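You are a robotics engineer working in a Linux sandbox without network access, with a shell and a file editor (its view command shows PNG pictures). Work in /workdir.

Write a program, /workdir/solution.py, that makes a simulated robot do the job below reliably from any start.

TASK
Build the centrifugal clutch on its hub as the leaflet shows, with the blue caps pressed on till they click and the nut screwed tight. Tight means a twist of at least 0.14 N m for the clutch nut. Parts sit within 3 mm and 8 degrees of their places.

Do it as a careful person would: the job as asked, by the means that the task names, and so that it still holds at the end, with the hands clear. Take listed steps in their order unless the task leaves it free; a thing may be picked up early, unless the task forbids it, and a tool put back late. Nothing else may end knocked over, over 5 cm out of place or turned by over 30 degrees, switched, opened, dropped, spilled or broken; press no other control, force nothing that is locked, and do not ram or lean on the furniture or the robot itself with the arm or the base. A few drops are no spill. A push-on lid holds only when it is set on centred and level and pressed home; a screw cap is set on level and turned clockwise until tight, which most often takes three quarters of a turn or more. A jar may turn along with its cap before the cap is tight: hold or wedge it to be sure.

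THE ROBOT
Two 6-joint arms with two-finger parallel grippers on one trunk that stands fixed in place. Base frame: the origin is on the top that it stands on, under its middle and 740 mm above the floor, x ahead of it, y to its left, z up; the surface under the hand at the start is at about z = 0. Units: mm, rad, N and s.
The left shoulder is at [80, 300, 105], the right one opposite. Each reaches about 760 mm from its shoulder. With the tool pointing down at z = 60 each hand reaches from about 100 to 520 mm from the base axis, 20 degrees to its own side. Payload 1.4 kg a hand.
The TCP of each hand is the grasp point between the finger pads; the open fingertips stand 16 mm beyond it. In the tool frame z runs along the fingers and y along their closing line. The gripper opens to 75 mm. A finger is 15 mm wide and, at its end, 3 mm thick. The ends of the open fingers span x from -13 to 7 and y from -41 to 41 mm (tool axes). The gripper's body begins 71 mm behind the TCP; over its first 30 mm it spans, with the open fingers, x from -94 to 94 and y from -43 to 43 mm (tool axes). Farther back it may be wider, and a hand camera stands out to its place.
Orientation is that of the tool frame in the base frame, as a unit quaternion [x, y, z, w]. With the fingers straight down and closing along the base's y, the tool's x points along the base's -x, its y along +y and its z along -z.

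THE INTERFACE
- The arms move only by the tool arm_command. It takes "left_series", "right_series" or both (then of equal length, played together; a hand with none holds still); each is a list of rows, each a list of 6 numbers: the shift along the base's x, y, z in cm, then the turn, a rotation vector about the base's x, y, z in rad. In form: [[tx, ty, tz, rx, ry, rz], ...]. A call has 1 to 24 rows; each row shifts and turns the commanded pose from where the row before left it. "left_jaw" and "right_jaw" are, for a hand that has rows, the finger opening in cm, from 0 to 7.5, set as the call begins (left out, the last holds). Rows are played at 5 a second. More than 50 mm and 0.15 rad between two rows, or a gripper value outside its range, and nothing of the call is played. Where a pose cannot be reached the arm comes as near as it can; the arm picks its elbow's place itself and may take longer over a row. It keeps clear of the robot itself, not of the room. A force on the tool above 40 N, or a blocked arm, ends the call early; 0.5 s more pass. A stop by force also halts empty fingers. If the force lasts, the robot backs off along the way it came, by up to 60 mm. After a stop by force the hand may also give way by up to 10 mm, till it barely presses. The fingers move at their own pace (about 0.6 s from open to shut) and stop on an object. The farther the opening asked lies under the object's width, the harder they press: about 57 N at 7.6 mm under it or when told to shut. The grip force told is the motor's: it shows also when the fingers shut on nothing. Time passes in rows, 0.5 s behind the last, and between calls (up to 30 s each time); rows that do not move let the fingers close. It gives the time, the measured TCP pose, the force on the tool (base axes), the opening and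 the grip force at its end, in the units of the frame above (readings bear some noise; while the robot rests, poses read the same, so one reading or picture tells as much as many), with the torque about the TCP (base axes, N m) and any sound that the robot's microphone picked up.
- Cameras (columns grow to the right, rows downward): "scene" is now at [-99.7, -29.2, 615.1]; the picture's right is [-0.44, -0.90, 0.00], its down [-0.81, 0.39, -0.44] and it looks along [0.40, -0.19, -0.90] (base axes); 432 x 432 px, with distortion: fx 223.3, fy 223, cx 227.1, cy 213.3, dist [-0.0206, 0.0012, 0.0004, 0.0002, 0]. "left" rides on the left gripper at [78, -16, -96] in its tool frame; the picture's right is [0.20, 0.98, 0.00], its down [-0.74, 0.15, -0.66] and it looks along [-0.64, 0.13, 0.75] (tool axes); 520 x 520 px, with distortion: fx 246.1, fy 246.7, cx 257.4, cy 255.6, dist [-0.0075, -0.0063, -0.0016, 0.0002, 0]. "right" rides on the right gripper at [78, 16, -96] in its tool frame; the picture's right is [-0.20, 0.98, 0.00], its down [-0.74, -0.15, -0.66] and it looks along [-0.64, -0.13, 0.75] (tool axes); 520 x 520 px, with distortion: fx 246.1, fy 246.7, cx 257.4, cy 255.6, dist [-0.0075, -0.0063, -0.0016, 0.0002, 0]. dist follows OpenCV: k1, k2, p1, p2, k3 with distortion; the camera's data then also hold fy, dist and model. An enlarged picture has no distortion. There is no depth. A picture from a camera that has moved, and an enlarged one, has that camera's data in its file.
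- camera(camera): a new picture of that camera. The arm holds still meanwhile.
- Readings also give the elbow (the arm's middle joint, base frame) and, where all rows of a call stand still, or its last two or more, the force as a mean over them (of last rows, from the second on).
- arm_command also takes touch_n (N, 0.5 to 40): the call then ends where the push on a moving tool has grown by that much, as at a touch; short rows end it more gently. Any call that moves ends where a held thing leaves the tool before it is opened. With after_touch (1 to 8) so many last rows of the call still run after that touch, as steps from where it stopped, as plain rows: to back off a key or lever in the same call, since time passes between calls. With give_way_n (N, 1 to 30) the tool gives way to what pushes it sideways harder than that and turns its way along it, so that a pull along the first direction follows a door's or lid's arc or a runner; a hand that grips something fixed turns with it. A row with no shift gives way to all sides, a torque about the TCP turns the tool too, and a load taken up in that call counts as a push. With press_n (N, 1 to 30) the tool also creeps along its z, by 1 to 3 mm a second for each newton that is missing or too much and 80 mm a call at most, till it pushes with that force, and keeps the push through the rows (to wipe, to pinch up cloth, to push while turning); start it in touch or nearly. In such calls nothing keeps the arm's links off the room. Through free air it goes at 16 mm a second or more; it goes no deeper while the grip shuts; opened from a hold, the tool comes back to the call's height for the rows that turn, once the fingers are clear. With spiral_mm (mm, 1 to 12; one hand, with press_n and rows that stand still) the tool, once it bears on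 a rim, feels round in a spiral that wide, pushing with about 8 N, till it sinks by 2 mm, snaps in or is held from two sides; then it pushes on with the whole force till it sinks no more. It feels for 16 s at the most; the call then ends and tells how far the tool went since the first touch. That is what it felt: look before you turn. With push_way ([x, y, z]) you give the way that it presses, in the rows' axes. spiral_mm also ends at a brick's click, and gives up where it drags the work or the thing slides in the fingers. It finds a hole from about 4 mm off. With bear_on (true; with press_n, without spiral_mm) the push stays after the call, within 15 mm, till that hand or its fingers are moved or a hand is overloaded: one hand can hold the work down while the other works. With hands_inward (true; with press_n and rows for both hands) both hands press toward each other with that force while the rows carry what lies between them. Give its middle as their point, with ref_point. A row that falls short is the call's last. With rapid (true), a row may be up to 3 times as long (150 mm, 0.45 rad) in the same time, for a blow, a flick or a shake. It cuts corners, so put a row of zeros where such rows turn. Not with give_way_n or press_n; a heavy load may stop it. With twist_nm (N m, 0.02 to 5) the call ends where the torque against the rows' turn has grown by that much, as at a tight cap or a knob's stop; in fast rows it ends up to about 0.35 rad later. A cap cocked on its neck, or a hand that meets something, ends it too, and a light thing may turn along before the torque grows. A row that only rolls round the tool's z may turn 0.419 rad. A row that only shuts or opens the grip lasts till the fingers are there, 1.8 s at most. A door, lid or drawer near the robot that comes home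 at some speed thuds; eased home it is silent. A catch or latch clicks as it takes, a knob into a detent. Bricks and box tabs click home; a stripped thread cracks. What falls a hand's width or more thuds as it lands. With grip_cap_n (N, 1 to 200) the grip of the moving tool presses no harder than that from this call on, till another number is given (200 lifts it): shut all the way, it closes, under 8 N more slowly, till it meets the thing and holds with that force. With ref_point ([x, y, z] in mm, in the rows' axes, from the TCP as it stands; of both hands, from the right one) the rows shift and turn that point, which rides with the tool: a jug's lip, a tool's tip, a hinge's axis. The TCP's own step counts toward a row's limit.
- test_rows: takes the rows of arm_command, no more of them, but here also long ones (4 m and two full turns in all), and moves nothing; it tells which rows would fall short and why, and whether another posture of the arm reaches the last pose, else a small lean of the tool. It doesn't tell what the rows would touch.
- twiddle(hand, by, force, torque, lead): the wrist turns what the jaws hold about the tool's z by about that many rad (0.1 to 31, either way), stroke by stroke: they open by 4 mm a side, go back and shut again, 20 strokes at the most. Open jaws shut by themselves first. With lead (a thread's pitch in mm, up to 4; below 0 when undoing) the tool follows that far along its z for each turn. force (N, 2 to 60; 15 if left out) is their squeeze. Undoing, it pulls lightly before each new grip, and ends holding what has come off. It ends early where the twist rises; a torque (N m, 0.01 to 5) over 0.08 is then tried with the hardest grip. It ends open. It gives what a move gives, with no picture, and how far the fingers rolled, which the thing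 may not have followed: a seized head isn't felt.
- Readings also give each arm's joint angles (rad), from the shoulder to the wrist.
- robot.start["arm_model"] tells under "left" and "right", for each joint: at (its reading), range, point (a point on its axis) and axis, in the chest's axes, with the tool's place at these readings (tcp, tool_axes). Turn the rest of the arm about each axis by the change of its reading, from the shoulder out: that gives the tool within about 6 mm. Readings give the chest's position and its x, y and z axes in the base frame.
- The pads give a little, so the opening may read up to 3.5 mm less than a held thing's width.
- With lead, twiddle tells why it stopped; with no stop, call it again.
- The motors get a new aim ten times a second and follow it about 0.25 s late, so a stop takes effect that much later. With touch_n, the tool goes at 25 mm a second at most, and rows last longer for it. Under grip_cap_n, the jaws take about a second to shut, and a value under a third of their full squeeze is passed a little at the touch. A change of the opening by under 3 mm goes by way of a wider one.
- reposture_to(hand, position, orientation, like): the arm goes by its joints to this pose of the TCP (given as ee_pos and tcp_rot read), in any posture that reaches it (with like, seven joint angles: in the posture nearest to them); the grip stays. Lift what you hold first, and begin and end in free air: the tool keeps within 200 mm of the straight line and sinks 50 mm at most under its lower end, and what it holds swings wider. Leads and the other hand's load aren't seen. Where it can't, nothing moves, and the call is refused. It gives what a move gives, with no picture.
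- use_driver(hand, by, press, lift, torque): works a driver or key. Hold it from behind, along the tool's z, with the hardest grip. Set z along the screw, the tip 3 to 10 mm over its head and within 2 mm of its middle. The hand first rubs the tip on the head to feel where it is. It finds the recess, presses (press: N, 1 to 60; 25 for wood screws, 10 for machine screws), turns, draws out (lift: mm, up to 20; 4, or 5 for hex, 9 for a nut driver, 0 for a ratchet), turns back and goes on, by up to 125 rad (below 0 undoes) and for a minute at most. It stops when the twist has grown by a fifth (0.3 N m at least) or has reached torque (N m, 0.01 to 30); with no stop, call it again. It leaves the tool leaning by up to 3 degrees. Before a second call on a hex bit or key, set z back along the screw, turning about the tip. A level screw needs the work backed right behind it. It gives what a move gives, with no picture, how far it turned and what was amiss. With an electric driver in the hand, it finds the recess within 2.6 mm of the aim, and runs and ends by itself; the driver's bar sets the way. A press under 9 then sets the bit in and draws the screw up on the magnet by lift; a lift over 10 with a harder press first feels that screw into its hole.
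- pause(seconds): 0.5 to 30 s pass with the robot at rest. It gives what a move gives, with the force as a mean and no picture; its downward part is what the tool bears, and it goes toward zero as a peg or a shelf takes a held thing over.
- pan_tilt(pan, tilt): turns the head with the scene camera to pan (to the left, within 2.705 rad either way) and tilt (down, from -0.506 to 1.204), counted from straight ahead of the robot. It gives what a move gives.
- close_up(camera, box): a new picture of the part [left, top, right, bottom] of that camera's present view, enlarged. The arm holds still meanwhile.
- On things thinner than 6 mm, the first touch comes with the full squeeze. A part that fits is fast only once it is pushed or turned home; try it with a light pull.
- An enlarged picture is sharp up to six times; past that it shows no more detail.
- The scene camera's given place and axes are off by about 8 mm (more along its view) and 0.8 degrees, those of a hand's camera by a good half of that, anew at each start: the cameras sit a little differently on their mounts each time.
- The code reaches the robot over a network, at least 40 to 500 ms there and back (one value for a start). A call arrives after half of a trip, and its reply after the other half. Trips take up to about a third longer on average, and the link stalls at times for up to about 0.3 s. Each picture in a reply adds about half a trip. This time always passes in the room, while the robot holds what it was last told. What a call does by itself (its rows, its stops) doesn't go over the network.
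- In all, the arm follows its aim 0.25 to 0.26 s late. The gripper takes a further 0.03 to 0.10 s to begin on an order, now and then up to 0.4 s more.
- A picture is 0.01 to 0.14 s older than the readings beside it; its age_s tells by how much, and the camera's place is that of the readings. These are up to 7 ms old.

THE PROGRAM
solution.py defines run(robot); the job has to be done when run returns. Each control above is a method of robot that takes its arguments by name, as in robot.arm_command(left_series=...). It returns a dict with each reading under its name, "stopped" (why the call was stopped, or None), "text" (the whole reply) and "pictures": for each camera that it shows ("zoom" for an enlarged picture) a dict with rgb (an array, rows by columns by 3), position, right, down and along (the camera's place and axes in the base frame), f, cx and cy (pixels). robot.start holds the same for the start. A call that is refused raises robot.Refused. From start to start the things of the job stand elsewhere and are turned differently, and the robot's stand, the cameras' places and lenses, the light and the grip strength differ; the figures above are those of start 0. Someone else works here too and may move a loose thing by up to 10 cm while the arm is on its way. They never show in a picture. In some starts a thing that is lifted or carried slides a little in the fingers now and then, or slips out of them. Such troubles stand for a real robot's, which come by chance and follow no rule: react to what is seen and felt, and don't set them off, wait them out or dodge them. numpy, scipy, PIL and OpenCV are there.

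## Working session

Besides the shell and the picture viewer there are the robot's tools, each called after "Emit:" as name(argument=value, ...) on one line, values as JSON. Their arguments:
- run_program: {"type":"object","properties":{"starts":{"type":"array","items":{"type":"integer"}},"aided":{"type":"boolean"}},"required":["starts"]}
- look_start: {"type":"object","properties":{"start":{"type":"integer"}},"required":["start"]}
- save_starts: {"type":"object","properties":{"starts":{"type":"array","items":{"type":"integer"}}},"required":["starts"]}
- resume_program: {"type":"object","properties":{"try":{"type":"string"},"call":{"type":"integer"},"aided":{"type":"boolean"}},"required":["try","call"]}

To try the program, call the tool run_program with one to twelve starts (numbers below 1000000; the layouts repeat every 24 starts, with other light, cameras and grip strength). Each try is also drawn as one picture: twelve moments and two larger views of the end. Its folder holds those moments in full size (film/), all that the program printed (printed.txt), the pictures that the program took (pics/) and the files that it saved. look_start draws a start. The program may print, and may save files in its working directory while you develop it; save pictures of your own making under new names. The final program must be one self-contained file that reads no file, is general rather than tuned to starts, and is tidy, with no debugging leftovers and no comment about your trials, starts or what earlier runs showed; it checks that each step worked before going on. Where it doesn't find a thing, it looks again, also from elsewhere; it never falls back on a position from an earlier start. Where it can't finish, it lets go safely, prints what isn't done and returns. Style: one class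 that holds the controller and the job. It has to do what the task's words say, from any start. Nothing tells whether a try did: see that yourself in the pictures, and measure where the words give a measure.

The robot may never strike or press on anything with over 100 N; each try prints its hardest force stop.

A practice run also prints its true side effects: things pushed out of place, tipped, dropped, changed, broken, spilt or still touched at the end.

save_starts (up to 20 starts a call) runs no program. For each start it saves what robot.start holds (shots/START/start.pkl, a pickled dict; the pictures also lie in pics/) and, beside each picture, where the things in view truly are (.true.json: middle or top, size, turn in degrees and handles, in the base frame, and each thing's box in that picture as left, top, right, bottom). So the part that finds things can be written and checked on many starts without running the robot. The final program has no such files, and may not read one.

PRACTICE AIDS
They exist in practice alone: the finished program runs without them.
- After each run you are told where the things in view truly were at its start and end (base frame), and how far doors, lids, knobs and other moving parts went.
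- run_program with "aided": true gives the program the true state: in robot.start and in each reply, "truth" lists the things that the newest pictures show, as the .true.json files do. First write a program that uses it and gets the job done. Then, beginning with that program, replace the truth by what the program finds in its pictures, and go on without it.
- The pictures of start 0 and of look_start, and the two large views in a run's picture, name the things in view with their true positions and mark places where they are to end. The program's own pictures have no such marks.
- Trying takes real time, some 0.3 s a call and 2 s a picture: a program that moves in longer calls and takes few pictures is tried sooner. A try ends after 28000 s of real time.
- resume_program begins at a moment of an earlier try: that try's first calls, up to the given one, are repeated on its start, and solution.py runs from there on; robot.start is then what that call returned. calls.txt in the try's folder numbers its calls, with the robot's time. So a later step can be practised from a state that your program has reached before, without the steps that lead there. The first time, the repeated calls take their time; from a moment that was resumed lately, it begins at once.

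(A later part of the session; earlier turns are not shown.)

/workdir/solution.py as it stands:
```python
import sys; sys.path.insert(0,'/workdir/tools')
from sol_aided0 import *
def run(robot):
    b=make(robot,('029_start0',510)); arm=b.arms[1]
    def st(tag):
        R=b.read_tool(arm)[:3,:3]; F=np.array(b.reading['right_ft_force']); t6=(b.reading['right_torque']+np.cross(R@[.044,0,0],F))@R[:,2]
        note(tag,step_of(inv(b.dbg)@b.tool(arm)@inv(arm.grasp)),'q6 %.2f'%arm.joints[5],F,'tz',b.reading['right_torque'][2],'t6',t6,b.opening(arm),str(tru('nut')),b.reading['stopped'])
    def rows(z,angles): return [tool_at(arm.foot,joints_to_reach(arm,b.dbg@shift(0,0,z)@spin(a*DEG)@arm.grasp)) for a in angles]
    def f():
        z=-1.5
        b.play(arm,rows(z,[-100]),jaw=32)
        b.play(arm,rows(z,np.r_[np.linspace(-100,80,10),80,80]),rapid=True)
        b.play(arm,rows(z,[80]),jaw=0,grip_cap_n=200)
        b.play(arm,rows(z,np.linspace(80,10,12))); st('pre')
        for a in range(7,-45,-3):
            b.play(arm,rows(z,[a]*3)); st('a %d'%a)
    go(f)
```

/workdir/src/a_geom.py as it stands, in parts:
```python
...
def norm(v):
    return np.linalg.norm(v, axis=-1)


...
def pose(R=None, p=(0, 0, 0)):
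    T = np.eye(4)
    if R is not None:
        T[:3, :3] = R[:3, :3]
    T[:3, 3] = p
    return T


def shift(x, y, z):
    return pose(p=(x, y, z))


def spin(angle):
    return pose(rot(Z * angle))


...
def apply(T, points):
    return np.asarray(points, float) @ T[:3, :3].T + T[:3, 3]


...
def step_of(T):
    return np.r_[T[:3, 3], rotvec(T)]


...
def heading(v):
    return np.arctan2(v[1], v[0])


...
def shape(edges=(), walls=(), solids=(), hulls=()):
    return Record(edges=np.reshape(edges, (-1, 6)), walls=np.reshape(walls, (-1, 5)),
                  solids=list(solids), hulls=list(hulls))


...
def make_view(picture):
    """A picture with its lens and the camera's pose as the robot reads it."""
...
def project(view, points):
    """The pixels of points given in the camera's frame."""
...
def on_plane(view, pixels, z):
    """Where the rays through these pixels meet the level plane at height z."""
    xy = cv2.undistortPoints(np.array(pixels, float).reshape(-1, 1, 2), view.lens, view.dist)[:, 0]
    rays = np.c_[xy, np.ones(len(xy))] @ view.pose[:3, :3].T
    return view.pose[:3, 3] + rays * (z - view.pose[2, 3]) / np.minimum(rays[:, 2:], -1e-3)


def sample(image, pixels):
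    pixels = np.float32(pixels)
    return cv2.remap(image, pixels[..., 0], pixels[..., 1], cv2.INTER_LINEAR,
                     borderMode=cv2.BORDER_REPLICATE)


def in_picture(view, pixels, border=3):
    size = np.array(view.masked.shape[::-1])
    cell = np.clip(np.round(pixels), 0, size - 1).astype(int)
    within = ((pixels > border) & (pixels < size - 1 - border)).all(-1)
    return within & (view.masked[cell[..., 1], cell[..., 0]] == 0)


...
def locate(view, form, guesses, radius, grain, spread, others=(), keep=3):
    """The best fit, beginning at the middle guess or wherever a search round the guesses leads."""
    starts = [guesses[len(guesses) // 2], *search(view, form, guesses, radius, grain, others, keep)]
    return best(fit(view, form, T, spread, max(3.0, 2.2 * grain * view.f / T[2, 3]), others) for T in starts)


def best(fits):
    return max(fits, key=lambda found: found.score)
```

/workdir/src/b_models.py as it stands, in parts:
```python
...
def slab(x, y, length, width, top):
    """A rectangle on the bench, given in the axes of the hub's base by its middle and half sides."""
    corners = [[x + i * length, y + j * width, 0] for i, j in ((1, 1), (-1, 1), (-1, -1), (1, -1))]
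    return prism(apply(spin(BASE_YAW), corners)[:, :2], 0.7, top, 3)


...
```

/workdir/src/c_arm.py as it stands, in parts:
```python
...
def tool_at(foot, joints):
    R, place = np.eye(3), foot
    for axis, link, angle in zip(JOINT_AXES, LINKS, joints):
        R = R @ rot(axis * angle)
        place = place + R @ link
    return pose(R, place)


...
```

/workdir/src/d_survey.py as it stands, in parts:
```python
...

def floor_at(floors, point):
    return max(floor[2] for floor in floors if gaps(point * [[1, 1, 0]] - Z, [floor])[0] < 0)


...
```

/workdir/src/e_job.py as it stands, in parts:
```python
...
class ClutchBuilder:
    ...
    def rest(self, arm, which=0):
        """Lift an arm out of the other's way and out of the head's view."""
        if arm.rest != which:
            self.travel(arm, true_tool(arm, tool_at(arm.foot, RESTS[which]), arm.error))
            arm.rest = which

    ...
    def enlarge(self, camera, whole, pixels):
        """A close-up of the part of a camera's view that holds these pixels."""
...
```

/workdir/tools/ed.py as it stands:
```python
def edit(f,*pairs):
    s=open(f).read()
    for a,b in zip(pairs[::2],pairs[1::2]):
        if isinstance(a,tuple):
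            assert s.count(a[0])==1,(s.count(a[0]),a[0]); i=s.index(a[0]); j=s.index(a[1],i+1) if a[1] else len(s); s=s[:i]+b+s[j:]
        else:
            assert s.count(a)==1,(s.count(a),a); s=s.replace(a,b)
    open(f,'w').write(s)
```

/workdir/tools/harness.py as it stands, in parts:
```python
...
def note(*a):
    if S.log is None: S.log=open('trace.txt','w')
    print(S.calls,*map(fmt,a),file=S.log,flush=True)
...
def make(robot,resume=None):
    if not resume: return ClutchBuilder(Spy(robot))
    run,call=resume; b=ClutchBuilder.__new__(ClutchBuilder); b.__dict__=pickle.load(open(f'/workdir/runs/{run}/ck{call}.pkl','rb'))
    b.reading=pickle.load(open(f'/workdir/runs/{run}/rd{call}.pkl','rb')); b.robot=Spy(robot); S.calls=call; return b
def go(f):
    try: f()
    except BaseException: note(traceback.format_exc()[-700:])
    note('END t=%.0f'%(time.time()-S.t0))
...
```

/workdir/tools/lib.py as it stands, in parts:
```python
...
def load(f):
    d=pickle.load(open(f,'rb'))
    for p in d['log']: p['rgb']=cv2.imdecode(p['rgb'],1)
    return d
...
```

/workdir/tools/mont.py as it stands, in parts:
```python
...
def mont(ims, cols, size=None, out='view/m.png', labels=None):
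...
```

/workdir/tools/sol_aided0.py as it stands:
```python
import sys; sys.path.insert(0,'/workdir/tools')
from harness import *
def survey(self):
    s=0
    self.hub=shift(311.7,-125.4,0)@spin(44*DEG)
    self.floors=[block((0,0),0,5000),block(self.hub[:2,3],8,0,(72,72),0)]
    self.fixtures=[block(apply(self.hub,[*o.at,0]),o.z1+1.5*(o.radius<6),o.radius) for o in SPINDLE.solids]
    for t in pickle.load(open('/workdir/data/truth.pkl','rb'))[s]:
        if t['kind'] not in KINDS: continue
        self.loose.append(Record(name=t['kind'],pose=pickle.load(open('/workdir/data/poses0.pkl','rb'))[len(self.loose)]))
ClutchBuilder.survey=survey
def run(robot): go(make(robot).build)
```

```bash
cd /workdir && cat tools/lib.py tools/mont.py tools/hubs.py; grep -n "tile" -B8 -A12 runs/*/solution.py 2>/dev/null | head -80; ls runs | head -40
```

```text
import sys,pickle,glob; sys.path[:0]=['/workdir/tools']
for _f in sorted(glob.glob('/workdir/src/[a-z]_*.py')): exec(compile(open(_f).read(),_f,'exec'))
from mont import mont
np.set_printoptions(precision=2,suppress=True,linewidth=200)
def load(f):
    d=pickle.load(open(f,'rb'))
    for p in d['log']: p['rgb']=cv2.imdecode(p['rgb'],1)
    return d
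def draw(view,items,k=1):
    im=cv2.resize(view.rgb[...,::-1].copy(),None,fx=k,fy=k,interpolation=cv2.INTER_CUBIC)
    for i,(form,T) in enumerate(items):
        for u in visible_edges(view,form,T,items[:i]+items[i+1:])[1]:
            cv2.circle(im,tuple(np.round(((u+.5)*k-.5)*8).astype(int)),7,[(0,255,0),(255,0,255),(255,255,0)][i%3],-1,cv2.LINE_AA,3)
    return im
def getmos(s):
    m=pickle.load(open(f'/workdir/data/mos{s}.pkl','rb')); m.smooth=cv2.GaussianBlur(np.float32(m.rgb),(0,0),.8); return m
import cv2, numpy as np, sys
def mont(ims, cols, size=None, out='view/m.png', labels=None):
    ims=[cv2.imread(i) if isinstance(i,str) else i.copy() for i in ims]
    if size: ims=[cv2.resize(i,(size,int(size*i.shape[0]/i.shape[1])),interpolation=cv2.INTER_AREA if i.shape[1]>size else cv2.INTER_CUBIC) for i in ims]
    h=max(i.shape[0] for i in ims); w=max(i.shape[1] for i in ims)
    rows=(len(ims)+cols-1)//cols
    M=np.zeros((rows*h,cols*w,3),np.uint8)
    for k,i in enumerate(ims):
        if labels: cv2.putText(i,str(labels[k]),(3,14),0,0.45,(0,255,255),1)
        M[k//cols*h:k//cols*h+i.shape[0],k%cols*w:k%cols*w+i.shape[1]]=i
    cv2.imwrite(out,M)
if __name__=='__main__':
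    f=sys.argv[3:]
    mont(f,int(sys.argv[1]),int(sys.argv[2]),labels=[x.split('/')[-1][:-4] for x in f])
from lib import *
from dev import findhub
truth=pickle.load(open('data/truth.pkl','rb')); OUT={}
for s in range(24):
    d=load(f'data/s{s}.pkl'); m=getmos(s); c=findhub([p for p in d['log'] if p['tag']=='over'][0]); C=inv(m.pose)
    b=locate(m,base_shape(0),[C@shift(*c,0)@spin(a*DEG) for a in range(-45,45,3)],30,2,[9,9,9,.02,.02,.1],others=[(SPINDLE,C@shift(*c,0))])
    r=max((fit(m,SPINDLE,b.pose@spin(a*DEG),[1,1,1,.005,.005,.05],4) for a in range(0,120,4)),key=lambda r:r.score)
    rel=step_of(inv(b.pose)@r.pose); W=m.pose@r.pose; form=join(SPINDLE,base_shape(-rel[5]))
    obs=[]; ph=[]
    for h in('left','right'):
        j=[q for q in d['log'] if q['tag']=='jaw' and q['cam']==h][0]; st=j['state']; v=make_view(j)
        M0=inv(v.pose)@pose(Rotation.from_quat(st[h+'_tcp_rot']).as_matrix(),st[h+'_ee_pos'])
        M=locate(v,shape(hulls=both_fingers(FINGER_TIP,st[h+'_opening'])),[shift(0,0,dz)@M0 for dz in range(-14,15,2)],12,.5,[5,5,5,.003,.003,.003]).pose
        for p in d['log']:
            if p['tag']!='hub' or p['cam']!=h: continue
            v=make_view(p)
            for hull in both_fingers(FINGER_TIP,75)+both_fingers(FINGER_ROOT,75): cv2.fillConvexPoly(v.masked,cv2.convexHull(np.int32(project(v,apply(M,hull)))),1)
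            v.masked=cv2.dilate(v.masked,np.ones((5,5))); G=M@inv(M0)@inv(v.pose)@W
            f=locate(v,form,[shift(*G[:3,3]*k)@G@spin(a*DEG) for k in(-.09,-.06,-.03,0,.03,.06,.09) for a in(-4,0,4)],50,2.5,[15,15,15,.07,.07,.07],keep=4)
            if f is None: continue
            obs.append(dict(h=h,state=p['state'],cam=v.pose,M=M,M0=M0,T=f.pose,score=f.score,info=f.info))
            if f.score>.6 and f.pose[2,3]<220: ph.append(step_of(inv(fit(v,base_shape(-rel[5]),f.pose,[.1,.1,.1,.001,.001,.05],3).pose)@fit(v,SPINDLE,f.pose,[.1,.1,.1,.001,.001,.05],3).pose)[5]/DEG)
    OUT[s]=dict(W=W,obs=obs,phase=rel[5],start=d['start'])
    print(s,W[:3,3].round(0),'plate %.1f phase %.1f'%(heading((m.pose@b.pose)[:,0])/DEG,rel[5]/DEG),'%.2f %.2f'%(b.score,r.score),'dphase %.1f'%np.median(ph+[0]),' '.join('%.0f'%(o['score']*100) for o in obs))
pickle.dump(OUT,open('data/hubobs.pkl','wb'))
runs/007_start0/solution.py-7-    park={h:tool([230,B[h][1],150],0,0) for h in B}
runs/007_start0/solution.py-8-    for h in B: d.jmove(h,park[h])
runs/007_start0/solution.py-9-    robot.pan_tilt(pan=float(np.arctan2(c[1],c[0]+400)),tilt=1.1)
runs/007_start0/solution.py-10-    p=d.pic('scene','over')
runs/007_start0/solution.py-11-    g=np.mgrid[-120:700:20,-700:700:20].reshape(2,-1).T
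runs/007_start0/solution.py-12-    g=g[(np.linalg.norm(g-c,axis=1)<500)&(g[:,0]>(-120 if c[1]<-300 else 0))&(g[:,0]<(700 if c[1]<-300 else 590))]
runs/007_start0/solution.py-13-    uv=proj(p,np.c_[g,np.zeros(len(g))]); uv=uv[(uv>3).all(1)&(uv<428).all(1)]
runs/007_start0/solution.py-14-    lo=uv.min(0); cells=np.unique(((uv-lo)//66).astype(int),axis=0)
runs/007_start0/solution.py:15:    for k in cells: d.zoom('scene',lo+k*66+33,72,'tile')
runs/007_start0/solution.py-16-    near='left' if c[1]>0 else 'right'
runs/007_start0/solution.py-17-    for h in B:
runs/007_start0/solution.py-18-        for o in (75,40,12,0):
runs/007_start0/solution.py-19-            d.jaw(h,o); d.zoom(h,(260,260),200,'jaw')
runs/007_start0/solution.py-20-        d.jaw(h,75)
runs/007_start0/solution.py-21-        n=0
runs/007_start0/solution.py-22-        for it in range(3000):
runs/007_start0/solution.py-23-            P=np.r_[rng.uniform(150,470),rng.uniform(-500,500),rng.uniform(135,200)]
runs/007_start0/solution.py-24-            v=P[:2]-B[h]
runs/007_start0/solution.py-25-            if np.linalg.norm(v)<200 or np.linalg.norm(P[:2]-c)>(300 if h==near else 420) or P[1]*np.sign(B[h][1])<-90 or (c[1]<-300 and P[1]<-420): continue
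runs/007_start0/solution.py-26-            a=np.arctan2(v[1],v[0]); tilt=rng.uniform(0,0.6)
runs/007_start0/solution.py-27-            T=tool(P,a,tilt)@pose(rv([0,0,rng.uniform(-1.9,1.9)])); T[:3,:3]=rv(rng.normal(0,0.15,3))@T[:3,:3]
--
runs/007_start1/solution.py-7-    park={h:tool([230,B[h][1],150],0,0) for h in B}
runs/007_start1/solution.py-8-    for h in B: d.jmove(h,park[h])
runs/007_start1/solution.py-9-    robot.pan_tilt(pan=float(np.arctan2(c[1],c[0]+400)),tilt=1.1)
runs/007_start1/solution.py-10-    p=d.pic('scene','over')
runs/007_start1/solution.py-11-    g=np.mgrid[-120:700:20,-700:700:20].reshape(2,-1).T
runs/007_start1/solution.py-12-    g=g[(np.linalg.norm(g-c,axis=1)<500)&(g[:,0]>(-120 if c[1]<-300 else 0))&(g[:,0]<(700 if c[1]<-300 else 590))]
runs/007_start1/solution.py-13-    uv=proj(p,np.c_[g,np.zeros(len(g))]); uv=uv[(uv>3).all(1)&(uv<428).all(1)]
runs/007_start1/solution.py-14-    lo=uv.min(0); cells=np.unique(((uv-lo)//66).astype(int),axis=0)
runs/007_start1/solution.py:15:    for k in cells: d.zoom('scene',lo+k*66+33,72,'tile')
runs/007_start1/solution.py-16-    near='left' if c[1]>0 else 'right'
runs/007_start1/solution.py-17-    for h in B:
runs/007_start1/solution.py-18-        for o in (75,40,12,0):
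runs/007_start1/solution.py-19-            d.jaw(h,o); d.zoom(h,(260,260),200,'jaw')
runs/007_start1/solution.py-20-        d.jaw(h,75)
runs/007_start1/solution.py-21-        n=0
runs/007_start1/solution.py-22-        for it in range(3000):
runs/007_start1/solution.py-23-            P=np.r_[rng.uniform(150,470),rng.uniform(-500,500),rng.uniform(135,200)]
runs/007_start1/solution.py-24-            v=P[:2]-B[h]
runs/007_start1/solution.py-25-            if np.linalg.norm(v)<200 or np.linalg.norm(P[:2]-c)>(300 if h==near else 420) or P[1]*np.sign(B[h][1])<-90 or (c[1]<-300 and P[1]<-420): continue
runs/007_start1/solution.py-26-            a=np.arctan2(v[1],v[0]); tilt=rng.uniform(0,0.6)
runs/007_start1/solution.py-27-            T=tool(P,a,tilt)@pose(rv([0,0,rng.uniform(-1.9,1.9)])); T[:3,:3]=rv(rng.normal(0,0.15,3))@T[:3,:3]
--
runs/007_start10/solution.py-7-    park={h:tool([230,B[h][1],150],0,0) for h in B}
runs/007_start10/solution.py-8-    for h in B: d.jmove(h,park[h])
runs/007_start10/solution.py-9-    robot.pan_tilt(pan=float(np.arctan2(c[1],c[0]+400)),tilt=1.1)
runs/007_start10/solution.py-10-    p=d.pic('scene','over')
runs/007_start10/solution.py-11-    g=np.mgrid[-120:700:20,-700:700:20].reshape(2,-1).T
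runs/007_start10/solution.py-12-    g=g[(np.linalg.norm(g-c,axis=1)<500)&(g[:,0]>(-120 if c[1]<-300 else 0))&(g[:,0]<(700 if c[1]<-300 else 590))]
runs/007_start10/solution.py-13-    uv=proj(p,np.c_[g,np.zeros(len(g))]); uv=uv[(uv>3).all(1)&(uv<428).all(1)]
runs/007_start10/solution.py-14-    lo=uv.min(0); cells=np.unique(((uv-lo)//66).astype(int),axis=0)
runs/007_start10/solution.py:15:    for k in cells: d.zoom('scene',lo+k*66+33,72,'tile')
runs/007_start10/solution.py-16-    near='left' if c[1]>0 else 'right'
runs/007_start10/solution.py-17-    for h in B:
runs/007_start10/solution.py-18-        for o in (75,40,12,0):
runs/007_start10/solution.py-19-            d.jaw(h,o); d.zoom(h,(260,260),200,'jaw')
runs/007_start10/solution.py-20-        d.jaw(h,75)
runs/007_start10/solution.py-21-        n=0
runs/007_start10/solution.py-22-        for it in range(3000):
runs/007_start10/solution.py-23-            P=np.r_[rng.uniform(150,470),rng.uniform(-500,500),rng.uniform(135,200)]
runs/007_start10/solution.py-24-            v=P[:2]-B[h]
runs/007_start10/solution.py-25-            if np.linalg.norm(v)<200 or np.linalg.norm(P[:2]-c)>(300 if h==near else 420) or P[1]*np.sign(B[h][1])<-90 or (c[1]<-300 and P[1]<-420): continue
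runs/007_start10/solution.py-26-            a=np.arctan2(v[1],v[0]); tilt=rng.uniform(0,0.6)
runs/007_start10/solution.py-27-            T=tool(P,a,tilt)@pose(rv([0,0,rng.uniform(-1.9,1.9)])); T[:3,:3]=rv(rng.normal(0,0.15,3))@T[:3,:3]
--
runs/007_start11/solution.py-7-    park={h:tool([230,B[h][1],150],0,0) for h in B}
runs/007_start11/solution.py-8-    for h in B: d.jmove(h,park[h])
runs/007_start11/solution.py-9-    robot.pan_tilt(pan=float(np.arctan2(c[1],c[0]+400)),tilt=1.1)
runs/007_start11/solution.py-10-    p=d.pic('scene','over')
runs/007_start11/solution.py-11-    g=np.mgrid[-120:700:20,-700:700:20].reshape(2,-1).T
runs/007_start11/solution.py-12-    g=g[(np.linalg.norm(g-c,axis=1)<500)&(g[:,0]>(-120 if c[1]<-300 else 0))&(g[:,0]<(700 if c[1]<-300 else 590))]
runs/007_start11/solution.py-13-    uv=proj(p,np.c_[g,np.zeros(len(g))]); uv=uv[(uv>3).all(1)&(uv<428).all(1)]
runs/007_start11/solution.py-14-    lo=uv.min(0); cells=np.unique(((uv-lo)//66).astype(int),axis=0)
runs/007_start11/solution.py:15:    for k in cells: d.zoom('scene',lo+k*66+33,72,'tile')
runs/007_start11/solution.py-16-    near='left' if c[1]>0 else 'right'
runs/007_start11/solution.py-17-    for h in B:
runs/007_start11/solution.py-18-        for o in (75,40,12,0):
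runs/007_start11/solution.py-19-            d.jaw(h,o); d.zoom(h,(260,260),200,'jaw')
runs/007_start11/solution.py-20-        d.jaw(h,75)
003_start0
004_start0
005_start0
006_start4
007_start0
007_start1
007_start10
007_start11
007_start2
007_start3
007_start4
007_start5
007_start6
007_start7
007_start8
007_start9
008_start12
008_start13
008_start14
008_start15
008_start16
008_start17
008_start18
008_start19
008_start20
008_start21
008_start22
008_start23
009_start0
010_start0
011_start0
012_start0
013_start5
014_start5
015_start0
016_start0
017_start0
018_start0
019_start0
020_start0
```

```bash
cd /workdir && python3 tools/mont.py 2 900 data/mos0.png data/mos7.png data/mos22.png data/mos4.png; python3 -c "
import cv2
for s in (0,7,22,4): print(cv2.imread(f'data/mos{s}.png').shape)"
```

```text
(1235, 2017, 3)
(1233, 2020, 3)
(1234, 2023, 3)
(1621, 1867, 3)
```

View /workdir/view/m.png

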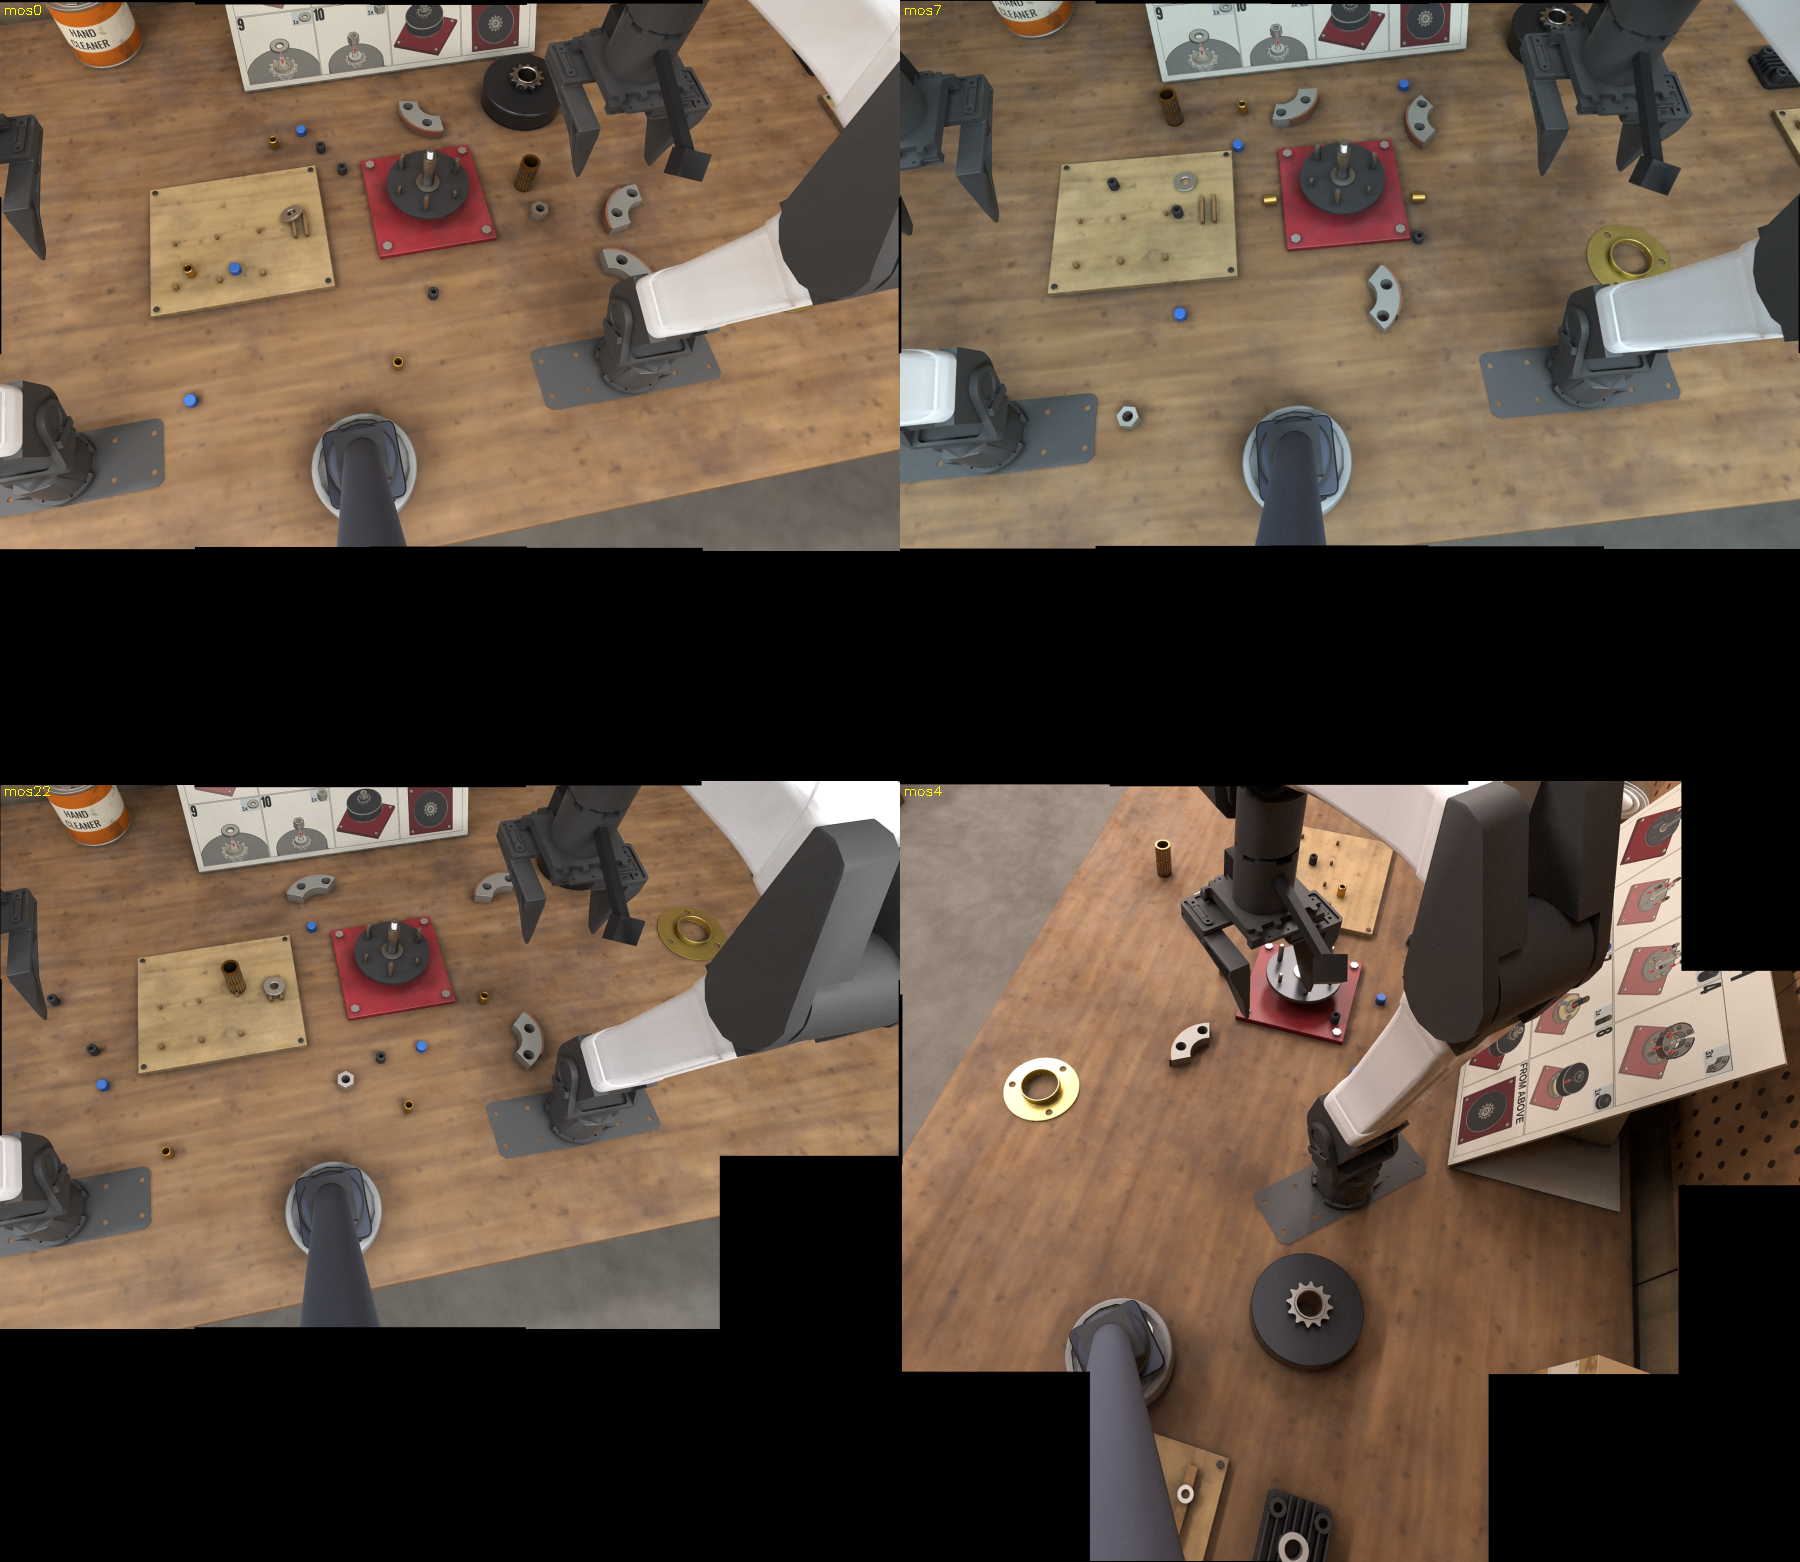

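```bash
cd /workdir && cp -r src data/src_v1 && python3 - <<'EOF'
import sys; sys.path.insert(0,'tools')
from ed import edit
edit('src/d_survey.py',
'''def floor_at(''','''def stitch(whole, tiles):
    """One sharp picture from close-ups, each evened out to the colours of the whole view."""
    f, n = np.median([tile.f for tile in tiles]), len(whole.rgb)
    corners = np.vstack([([[0], [n - 1]] - tile.lens[:2, 2]) * f / tile.f for tile in tiles])
    low = np.floor(corners.min(0))
    size = tuple((np.ceil(corners.max(0)) - low).astype(int))
    ramp = np.minimum(np.minimum(np.arange(n), np.arange(n)[::-1]) + 0.1, 20)
    grid = np.dstack(np.meshgrid(np.arange(12, n, 24), np.arange(12, n, 24))) - 0.5
    total = 0
    for tile in tiles:
        rays = 500 * np.dstack([(grid - tile.lens[:2, 2]) / tile.f, np.ones(grid.shape[:2])])
        gain = np.median((sample(cv2.blur(whole.smooth, (3, 3)), project(whole, rays)) + 1) /
                         (sample(cv2.blur(tile.smooth, (24, 24)), grid) + 1), (0, 1))
        layers = np.dstack([tile.rgb * gain, np.ones((n, n))]) * np.outer(ramp, ramp)[..., None]
        total += cv2.warpAffine(np.float32(layers), np.c_[np.eye(2), -tile.lens[:2, 2] - low * tile.f / f] * f / tile.f, size)
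    right, down, along, position = whole.pose[:3].T
    view = make_view(dict(rgb=np.uint8(np.clip(total[..., :3] / np.maximum(total[..., 3:], 1e-6), 0, 255)),
                          f=f, cx=-low[0], cy=-low[1], right=right, down=down, along=along, position=position))
    view.masked = cv2.dilate(np.uint8(total[..., 3] == 0), np.ones((9, 9)))
    return view


def red_middle(view):
    """About where the hub's red base lies, or None. The red on the leaflet is farther off."""
    hue, strength, light = cv2.split(cv2.cvtColor(view.rgb, cv2.COLOR_RGB2HSV))
    rows, columns = np.nonzero(((hue > 168) | (hue < 3)) & (strength > 110) & (light > 60))
    points = on_plane(view, np.c_[columns, rows], BASE[4])[:, :2] if len(rows) else np.zeros((0, 2))
    points = points[(points[:, 0] > 100) & (points[:, 0] < 480) & (np.abs(points[:, 1]) < 520)]
    if len(points) < 150:
        return None
    centre = points[norm(points - np.median(points, 0)).argmin()]
    for _ in range(4):
        centre = np.array(cv2.minAreaRect(np.float32(points[norm(points - centre) < 115]))[0])
    return np.r_[centre, 0]


def find_jig(view, near):
    """The jig's pose before the camera: first its square base, then which side has the board."""
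    guesses = [inv(view.pose) @ shift(*near) @ spin(turn * DEG) for turn in range(0, 90, 3)]
    base = locate(view, slab(*BASE), guesses, 30, 2, [9, 9, 9, 0.02, 0.02, 0.1], [(SPINDLE, guesses[0])])
    return best(fit(view, JIG, base.pose @ spin(k * np.pi / 2), [4, 4, 4, 0.012, 0.012, 0.02], 12) for k in range(4))


def floor_at(''')
EOF
cat > solution.py <<'EOF'
import sys; sys.path.insert(0,'/workdir/tools')
from harness import *
def run(robot):
    b=make(robot); out={}
    def tiled_view(self, camera, points, size):
        whole = make_view(self.robot.camera(camera=camera)["pictures"][camera])
        pixels = project(whole, apply(inv(whole.pose), points))
        pixels = pixels[in_picture(whole, pixels)]
        stride = size - 6
        cells = np.unique((pixels - pixels.min(0)) // stride, axis=0) * stride + pixels.min(0)
        return stitch(whole, [self.enlarge(camera, whole, cell + [[-3], [stride + 3]]) for cell in cells])
    def f():
        for which in (0,1):
            for arm in b.arms: b.rest(arm,which)
            if not which:
                c=red_middle(make_view(b.robot.camera(camera='scene')['pictures']['scene'])); note('red',c)
                b.robot.pan_tilt(pan=float(heading(c+400*X)),tilt=1.1)
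            g=np.mgrid[-100:600:20,-800:800:20,0:1].reshape(3,-1).T
            g=g[(norm(g-c)<540)&(np.min([norm((g-f)[:,:2]) for f in ARM_FEET.values()],0)<520)]
            v=tiled_view(b,'scene',g,72); r=find_jig(v,c); note('jig',r.score,step_of(v.pose@r.pose))
            v.smooth=None; v.jig=r; v.rgb=cv2.imencode('.png',v.rgb)[1]; v.masked=cv2.imencode('.png',v.masked)[1]; out[which]=v
            out['truth%d'%which]=b.robot.camera(camera='scene').get('truth')
        pickle.dump(out,open('mos.pkl','wb'))
    go(f)
EOF
python3 -c "
import sys; sys.path.insert(0,'tools')
from lib import *
for r in RESTS: print(tool_at(ARM_FEET['left'],r))
import solution"
```

```text
[[  0.22   0.     0.98 339.42]
 [  0.     1.     0.   300.  ]
 [ -0.98   0.     0.22 523.9 ]
 [  0.     0.     0.     1.  ]]
[[  0.27   0.     0.96 611.89]
 [  0.     1.     0.   300.  ]
 [ -0.96   0.     0.27 547.46]
 [  0.     0.     0.     1.  ]]
```

Emit:
run_program(starts=[24,27,46,47], aided=true)

```text
start 24: the program ran to its end; ended at 27 s after 48 calls; force stops 0; side effects: none; picture: runs/031_start24/film.png
truly, at the start (base frame, mm): clutch shoe middle [165.0, -340.0, 8.0], turned -107.0 degrees; clutch shoe middle [434.0, -150.0, 8.0], turned 77.0 degrees; bronze pivot bush middle [255.0, 162.0, 17.0], turned -33.0 degrees; clutch shoe middle [249.0, -364.0, 8.0], turned -4.0 degrees; side plate middle [129.0, -520.0, 6.0], turned 174.0 degrees; needle bearing middle [311.0, -258.0, 24.0], turned 56.0 degrees; sprocket drum middle [451.0, -295.0, 24.0], turned 9.0 degrees; thrust washer middle [313.0, 38.0, 16.0], turned -103.0 degrees; blue retaining cap middle [250.0, 111.0, 14.0], turned -120.0 degrees; blue retaining cap middle [106.0, 170.0,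 5.0], turned 134.0 degrees; clutch nut middle [264.0, -263.0, 8.0], turned 19.0 degrees; hand cleaner tin middle [665.0, 270.0, 50.0], turned -100.0 degrees; clutch leaflet middle [629.0, -130.0, 133.0], turned -90.0 degrees; rusty recoil spring middle [570.0, 520.0, 7.0], turned -90.0 degrees; scrap tray middle [170.0, 515.0, 14.0], turned -90.0 degrees; gasket set carton middle [675.0, -630.0, 55.0], turned -94.0 degrees
truly, at the end (base frame, mm): clutch shoe middle [165.0, -340.0, 8.0], turned -107.0 degrees; clutch shoe middle [434.0, -150.0, 8.0], turned 77.0 degrees; bronze pivot bush middle [255.0, 162.0, 17.0], turned -33.0 degrees; clutch shoe middle [249.0, -364.0, 8.0], turned -4.0 degrees; side plate middle [129.0, -520.0, 6.0], turned 174.0 degrees; needle bearing middle [311.0, -258.0, 24.0], turned 56.0 degrees; sprocket drum middle [451.0, -295.0, 24.0], turned 9.0 degrees; thrust washer middle [313.0, 38.0, 16.0], turned -103.0 degrees; blue retaining cap middle [106.0, 170.0, 5.0], turned 134.0 degrees; clutch nut middle [264.0, -263.0, 8.0], turned 19.0 degrees

start 27: the program ran to its end; ended at 48 s after 54 calls; force stops 0; side effects: none; picture: runs/031_start27/film.png
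truly, at the start (base frame, mm): bronze pivot bush middle [469.0, 302.0, 8.0], turned -119.0 degrees; clutch shoe middle [161.0, 61.0, 8.0], turned -128.0 degrees; bronze pivot bush middle [377.0, 289.0, 8.0], turned 11.0 degrees; rubber damper middle [139.0, 530.0, 7.0], turned 91.0 degrees; clutch shoe middle [439.0, 219.0, 8.0], turned -52.0 degrees; bronze pivot bush middle [359.0, 116.0, 16.0], turned 139.0 degrees; clutch shoe middle [400.0, 19.0, 8.0], turned 89.0 degrees; side plate middle [146.0, -103.0, 6.0], turned -102.0 degrees; needle bearing middle [319.0, 576.0, 24.0], turned -157.0 degrees; sprocket drum middle [458.0, -172.0, 24.0], turned 43.0 degrees; thrust washer middle [333.0, 348.0, 11.0], turned -112.0 degrees; blue retaining cap middle [430.0, 354.0, 5.0], turned -75.0 degrees; blue retaining cap middle [309.0, 402.0, 14.0], turned -84.0 degrees; clutch nut middle [486.0, 437.0, 8.0], turned -46.0 degrees; thick head washer middle [345.0, -443.0, 19.0], turned -90.0 degrees; cylinder head middle [445.0, -455.0, 12.0], turned -90.0 degrees
truly, at the end (base frame, mm): bronze pivot bush middle [469.0, 302.0, 8.0], turned -119.0 degrees; clutch shoe middle [161.0, 61.0, 8.0], turned -128.0 degrees; bronze pivot bush middle [377.0, 289.0, 8.0], turned 11.0 degrees; rubber damper middle [139.0, 530.0, 7.0], turned 91.0 degrees; clutch shoe middle [439.0, 219.0, 8.0], turned -52.0 degrees; bronze pivot bush middle [359.0, 116.0, 16.0], turned 139.0 degrees; clutch shoe middle [400.0, 19.0, 8.0], turned 89.0 degrees; side plate middle [146.0, -103.0, 6.0], turned -102.0 degrees; needle bearing middle [319.0, 576.0, 24.0], turned -157.0 degrees; sprocket drum middle [458.0, -172.0, 24.0], turned 43.0 degrees; thrust washer middle [333.0, 348.0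, 11.0], turned -112.0 degrees; blue retaining cap middle [430.0, 354.0, 5.0], turned -75.0 degrees; blue retaining cap middle [309.0, 402.0, 14.0], turned -84.0 degrees; clutch nut middle [486.0, 437.0, 8.0], turned -46.0 degrees

start 46: the program ran to its end; ended at 24 s after 40 calls; force stops 0; side effects: none; picture: runs/031_start46/film.png
truly, at the start (base frame, mm): clutch shoe middle [165.0, -275.0, 8.0], turned -154.0 degrees; rubber damper middle [338.0, 320.0, 7.0], turned 31.0 degrees; clutch shoe middle [464.0, -42.0, 8.0], turned -39.0 degrees; clutch shoe middle [415.0, -309.0, 8.0], turned -31.0 degrees; side plate middle [287.0, -564.0, 6.0], turned -31.0 degrees; needle bearing middle [311.0, 79.0, 33.0], turned 167.0 degrees; sprocket drum middle [447.0, -447.0, 24.0], turned 49.0 degrees; thrust washer middle [298.0, 30.0, 19.0], turned -90.0 degrees; clutch nut middle [152.0, -39.0, 8.0], turned -43.0 degrees; hand cleaner tin middle [665.0, 270.0, 50.0], turned -100.0 degrees; rusty recoil spring middle [570.0, 520.0, 7.0], turned -90.0 degrees; clutch leaflet middle [626.0, -91.0, 133.0], turned -90.0 degrees; scrap tray middle [170.0, 515.0, 14.0], turned -90.0 degrees; gasket set carton middle [675.0, -630.0, 55.0], turned -94.0 degrees
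truly, at the end (base frame, mm): clutch shoe middle [165.0, -275.0, 8.0], turned -154.0 degrees; rubber damper middle [338.0, 320.0, 7.0], turned 31.0 degrees; clutch shoe middle [464.0, -42.0, 8.0], turned -39.0 degrees; clutch shoe middle [415.0, -309.0, 8.0], turned -31.0 degrees; side plate middle [287.0, -564.0, 6.0], turned -31.0 degrees; needle bearing middle [311.0, 79.0, 33.0], turned 167.0 degrees; sprocket drum middle [447.0, -447.0, 24.0], turned 49.0 degrees; thrust washer middle [298.0, 30.0, 19.0], turned -90.0 degrees; clutch nut middle [152.0, -39.0, 8.0], turned -43.0 degrees

start 47: the program ran to its end; ended at 30 s after 46 calls; force stops 0; side effects: none; picture: runs/031_start47/film.png
truly, at the start (base frame, mm): bronze pivot bush middle [218.0, 209.0, 17.0], turned -169.0 degrees; clutch shoe middle [153.0, -255.0, 8.0], turned 88.0 degrees; rubber damper middle [397.0, 143.0, 6.0], turned -91.0 degrees; clutch shoe middle [267.0, -342.0, 8.0], turned 106.0 degrees; bronze pivot bush middle [310.0, 295.0, 8.0], turned 149.0 degrees; rubber damper middle [418.0, -122.0, 7.0], turned -86.0 degrees; clutch shoe middle [358.0, -338.0, 8.0], turned 78.0 degrees; side plate middle [132.0, -459.0, 6.0], turned 29.0 degrees; needle bearing middle [283.0, 240.0, 11.0], turned 0.0 degrees; sprocket drum middle [433.0, -523.0, 24.0], turned -151.0 degrees; thrust washer middle [293.0, 76.0, 15.0], turned -74.0 degrees; blue retaining cap middle [473.0, 40.0, 5.0], turned 28.0 degrees; clutch nut middle [446.0, 240.0, 8.0], turned 28.0 degrees; clutch leaflet middle [613.0, -125.0, 133.0], turned -91.0 degrees; hand cleaner tin middle [665.0, 270.0, 50.0], turned -100.0 degrees; rusty recoil spring middle [570.0, 520.0, 7.0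], turned -90.0 degrees
truly, at the end (base frame, mm): clutch shoe middle [153.0, -255.0, 8.0], turned 88.0 degrees; rubber damper middle [397.0, 143.0, 6.0], turned -91.0 degrees; clutch shoe middle [267.0, -342.0, 8.0], turned 106.0 degrees; bronze pivot bush middle [310.0, 295.0, 8.0], turned 149.0 degrees; clutch shoe middle [358.0, -338.0, 8.0], turned 78.0 degrees; side plate middle [132.0, -459.0, 6.0], turned 29.0 degrees; needle bearing middle [283.0, 240.0, 11.0], turned 0.0 degrees; sprocket drum middle [433.0, -523.0, 24.0], turned -151.0 degrees; thrust washer middle [293.0, 76.0, 15.0], turned -74.0 degrees; blue retaining cap middle [473.0, 40.0, 5.0], turned 28.0 degrees; clutch nut middle [446.0, 240.0, 8.0], turned 28.0 degrees
```

```bash
cd /workdir; cat runs/031_*/trace.txt; python3 - <<'EOF'
import sys; sys.path.insert(0,'tools')
from lib import *
ims=[]
for s in (24,27,47):
    d=pickle.load(open(f'runs/031_start{s}/mos.pkl','rb'))
    ims+=[cv2.imdecode(d[k].rgb,1)[...,::-1] for k in (0,1)]
mont(ims,2,800)
EOF
```

```text
3 TEXT camera taken
3 red [309.0 -121.0 0.0]
5 TEXT camera taken
24 jig 0.83 [303.5 -123.1 4.2 0.6 -0.4 44.0]
25 TEXT camera taken
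28 TEXT camera taken
47 jig 0.84 [303.6 -123.1 4.1 0.6 -0.4 44.0]
48 TEXT camera taken
48 END t=31
3 TEXT camera taken
3 red [312.3 187.7 0.0]
5 TEXT camera taken
27 jig 0.80 [318.4 187.8 -4.9 0.6 -0.7 44.6]
28 TEXT camera taken
31 TEXT camera taken
53 jig 0.72 [318.4 187.9 -4.9 0.6 -0.7 44.6]
54 TEXT camera taken
54 END t=45
3 TEXT camera taken
3 red [301.0 -123.9 0.0]
5 TEXT camera taken
20 jig 0.81 [308.0 -127.7 -11.3 -0.1 -0.2 43.5]
21 TEXT camera taken
24 TEXT camera taken
39 jig 0.82 [308.1 -127.7 -11.4 -0.1 -0.3 43.5]
40 TEXT camera taken
40 END t=26
3 TEXT camera taken
3 red [312.6 -138.0 0.0]
5 TEXT camera taken
23 jig 0.81 [320.3 -140.3 -9.8 -0.2 -0.3 44.4]
24 TEXT camera taken
27 TEXT camera taken
45 jig 0.81 [320.4 -140.4 -9.8 -0.2 -0.3 44.4]
46 TEXT camera taken
46 END t=33
```

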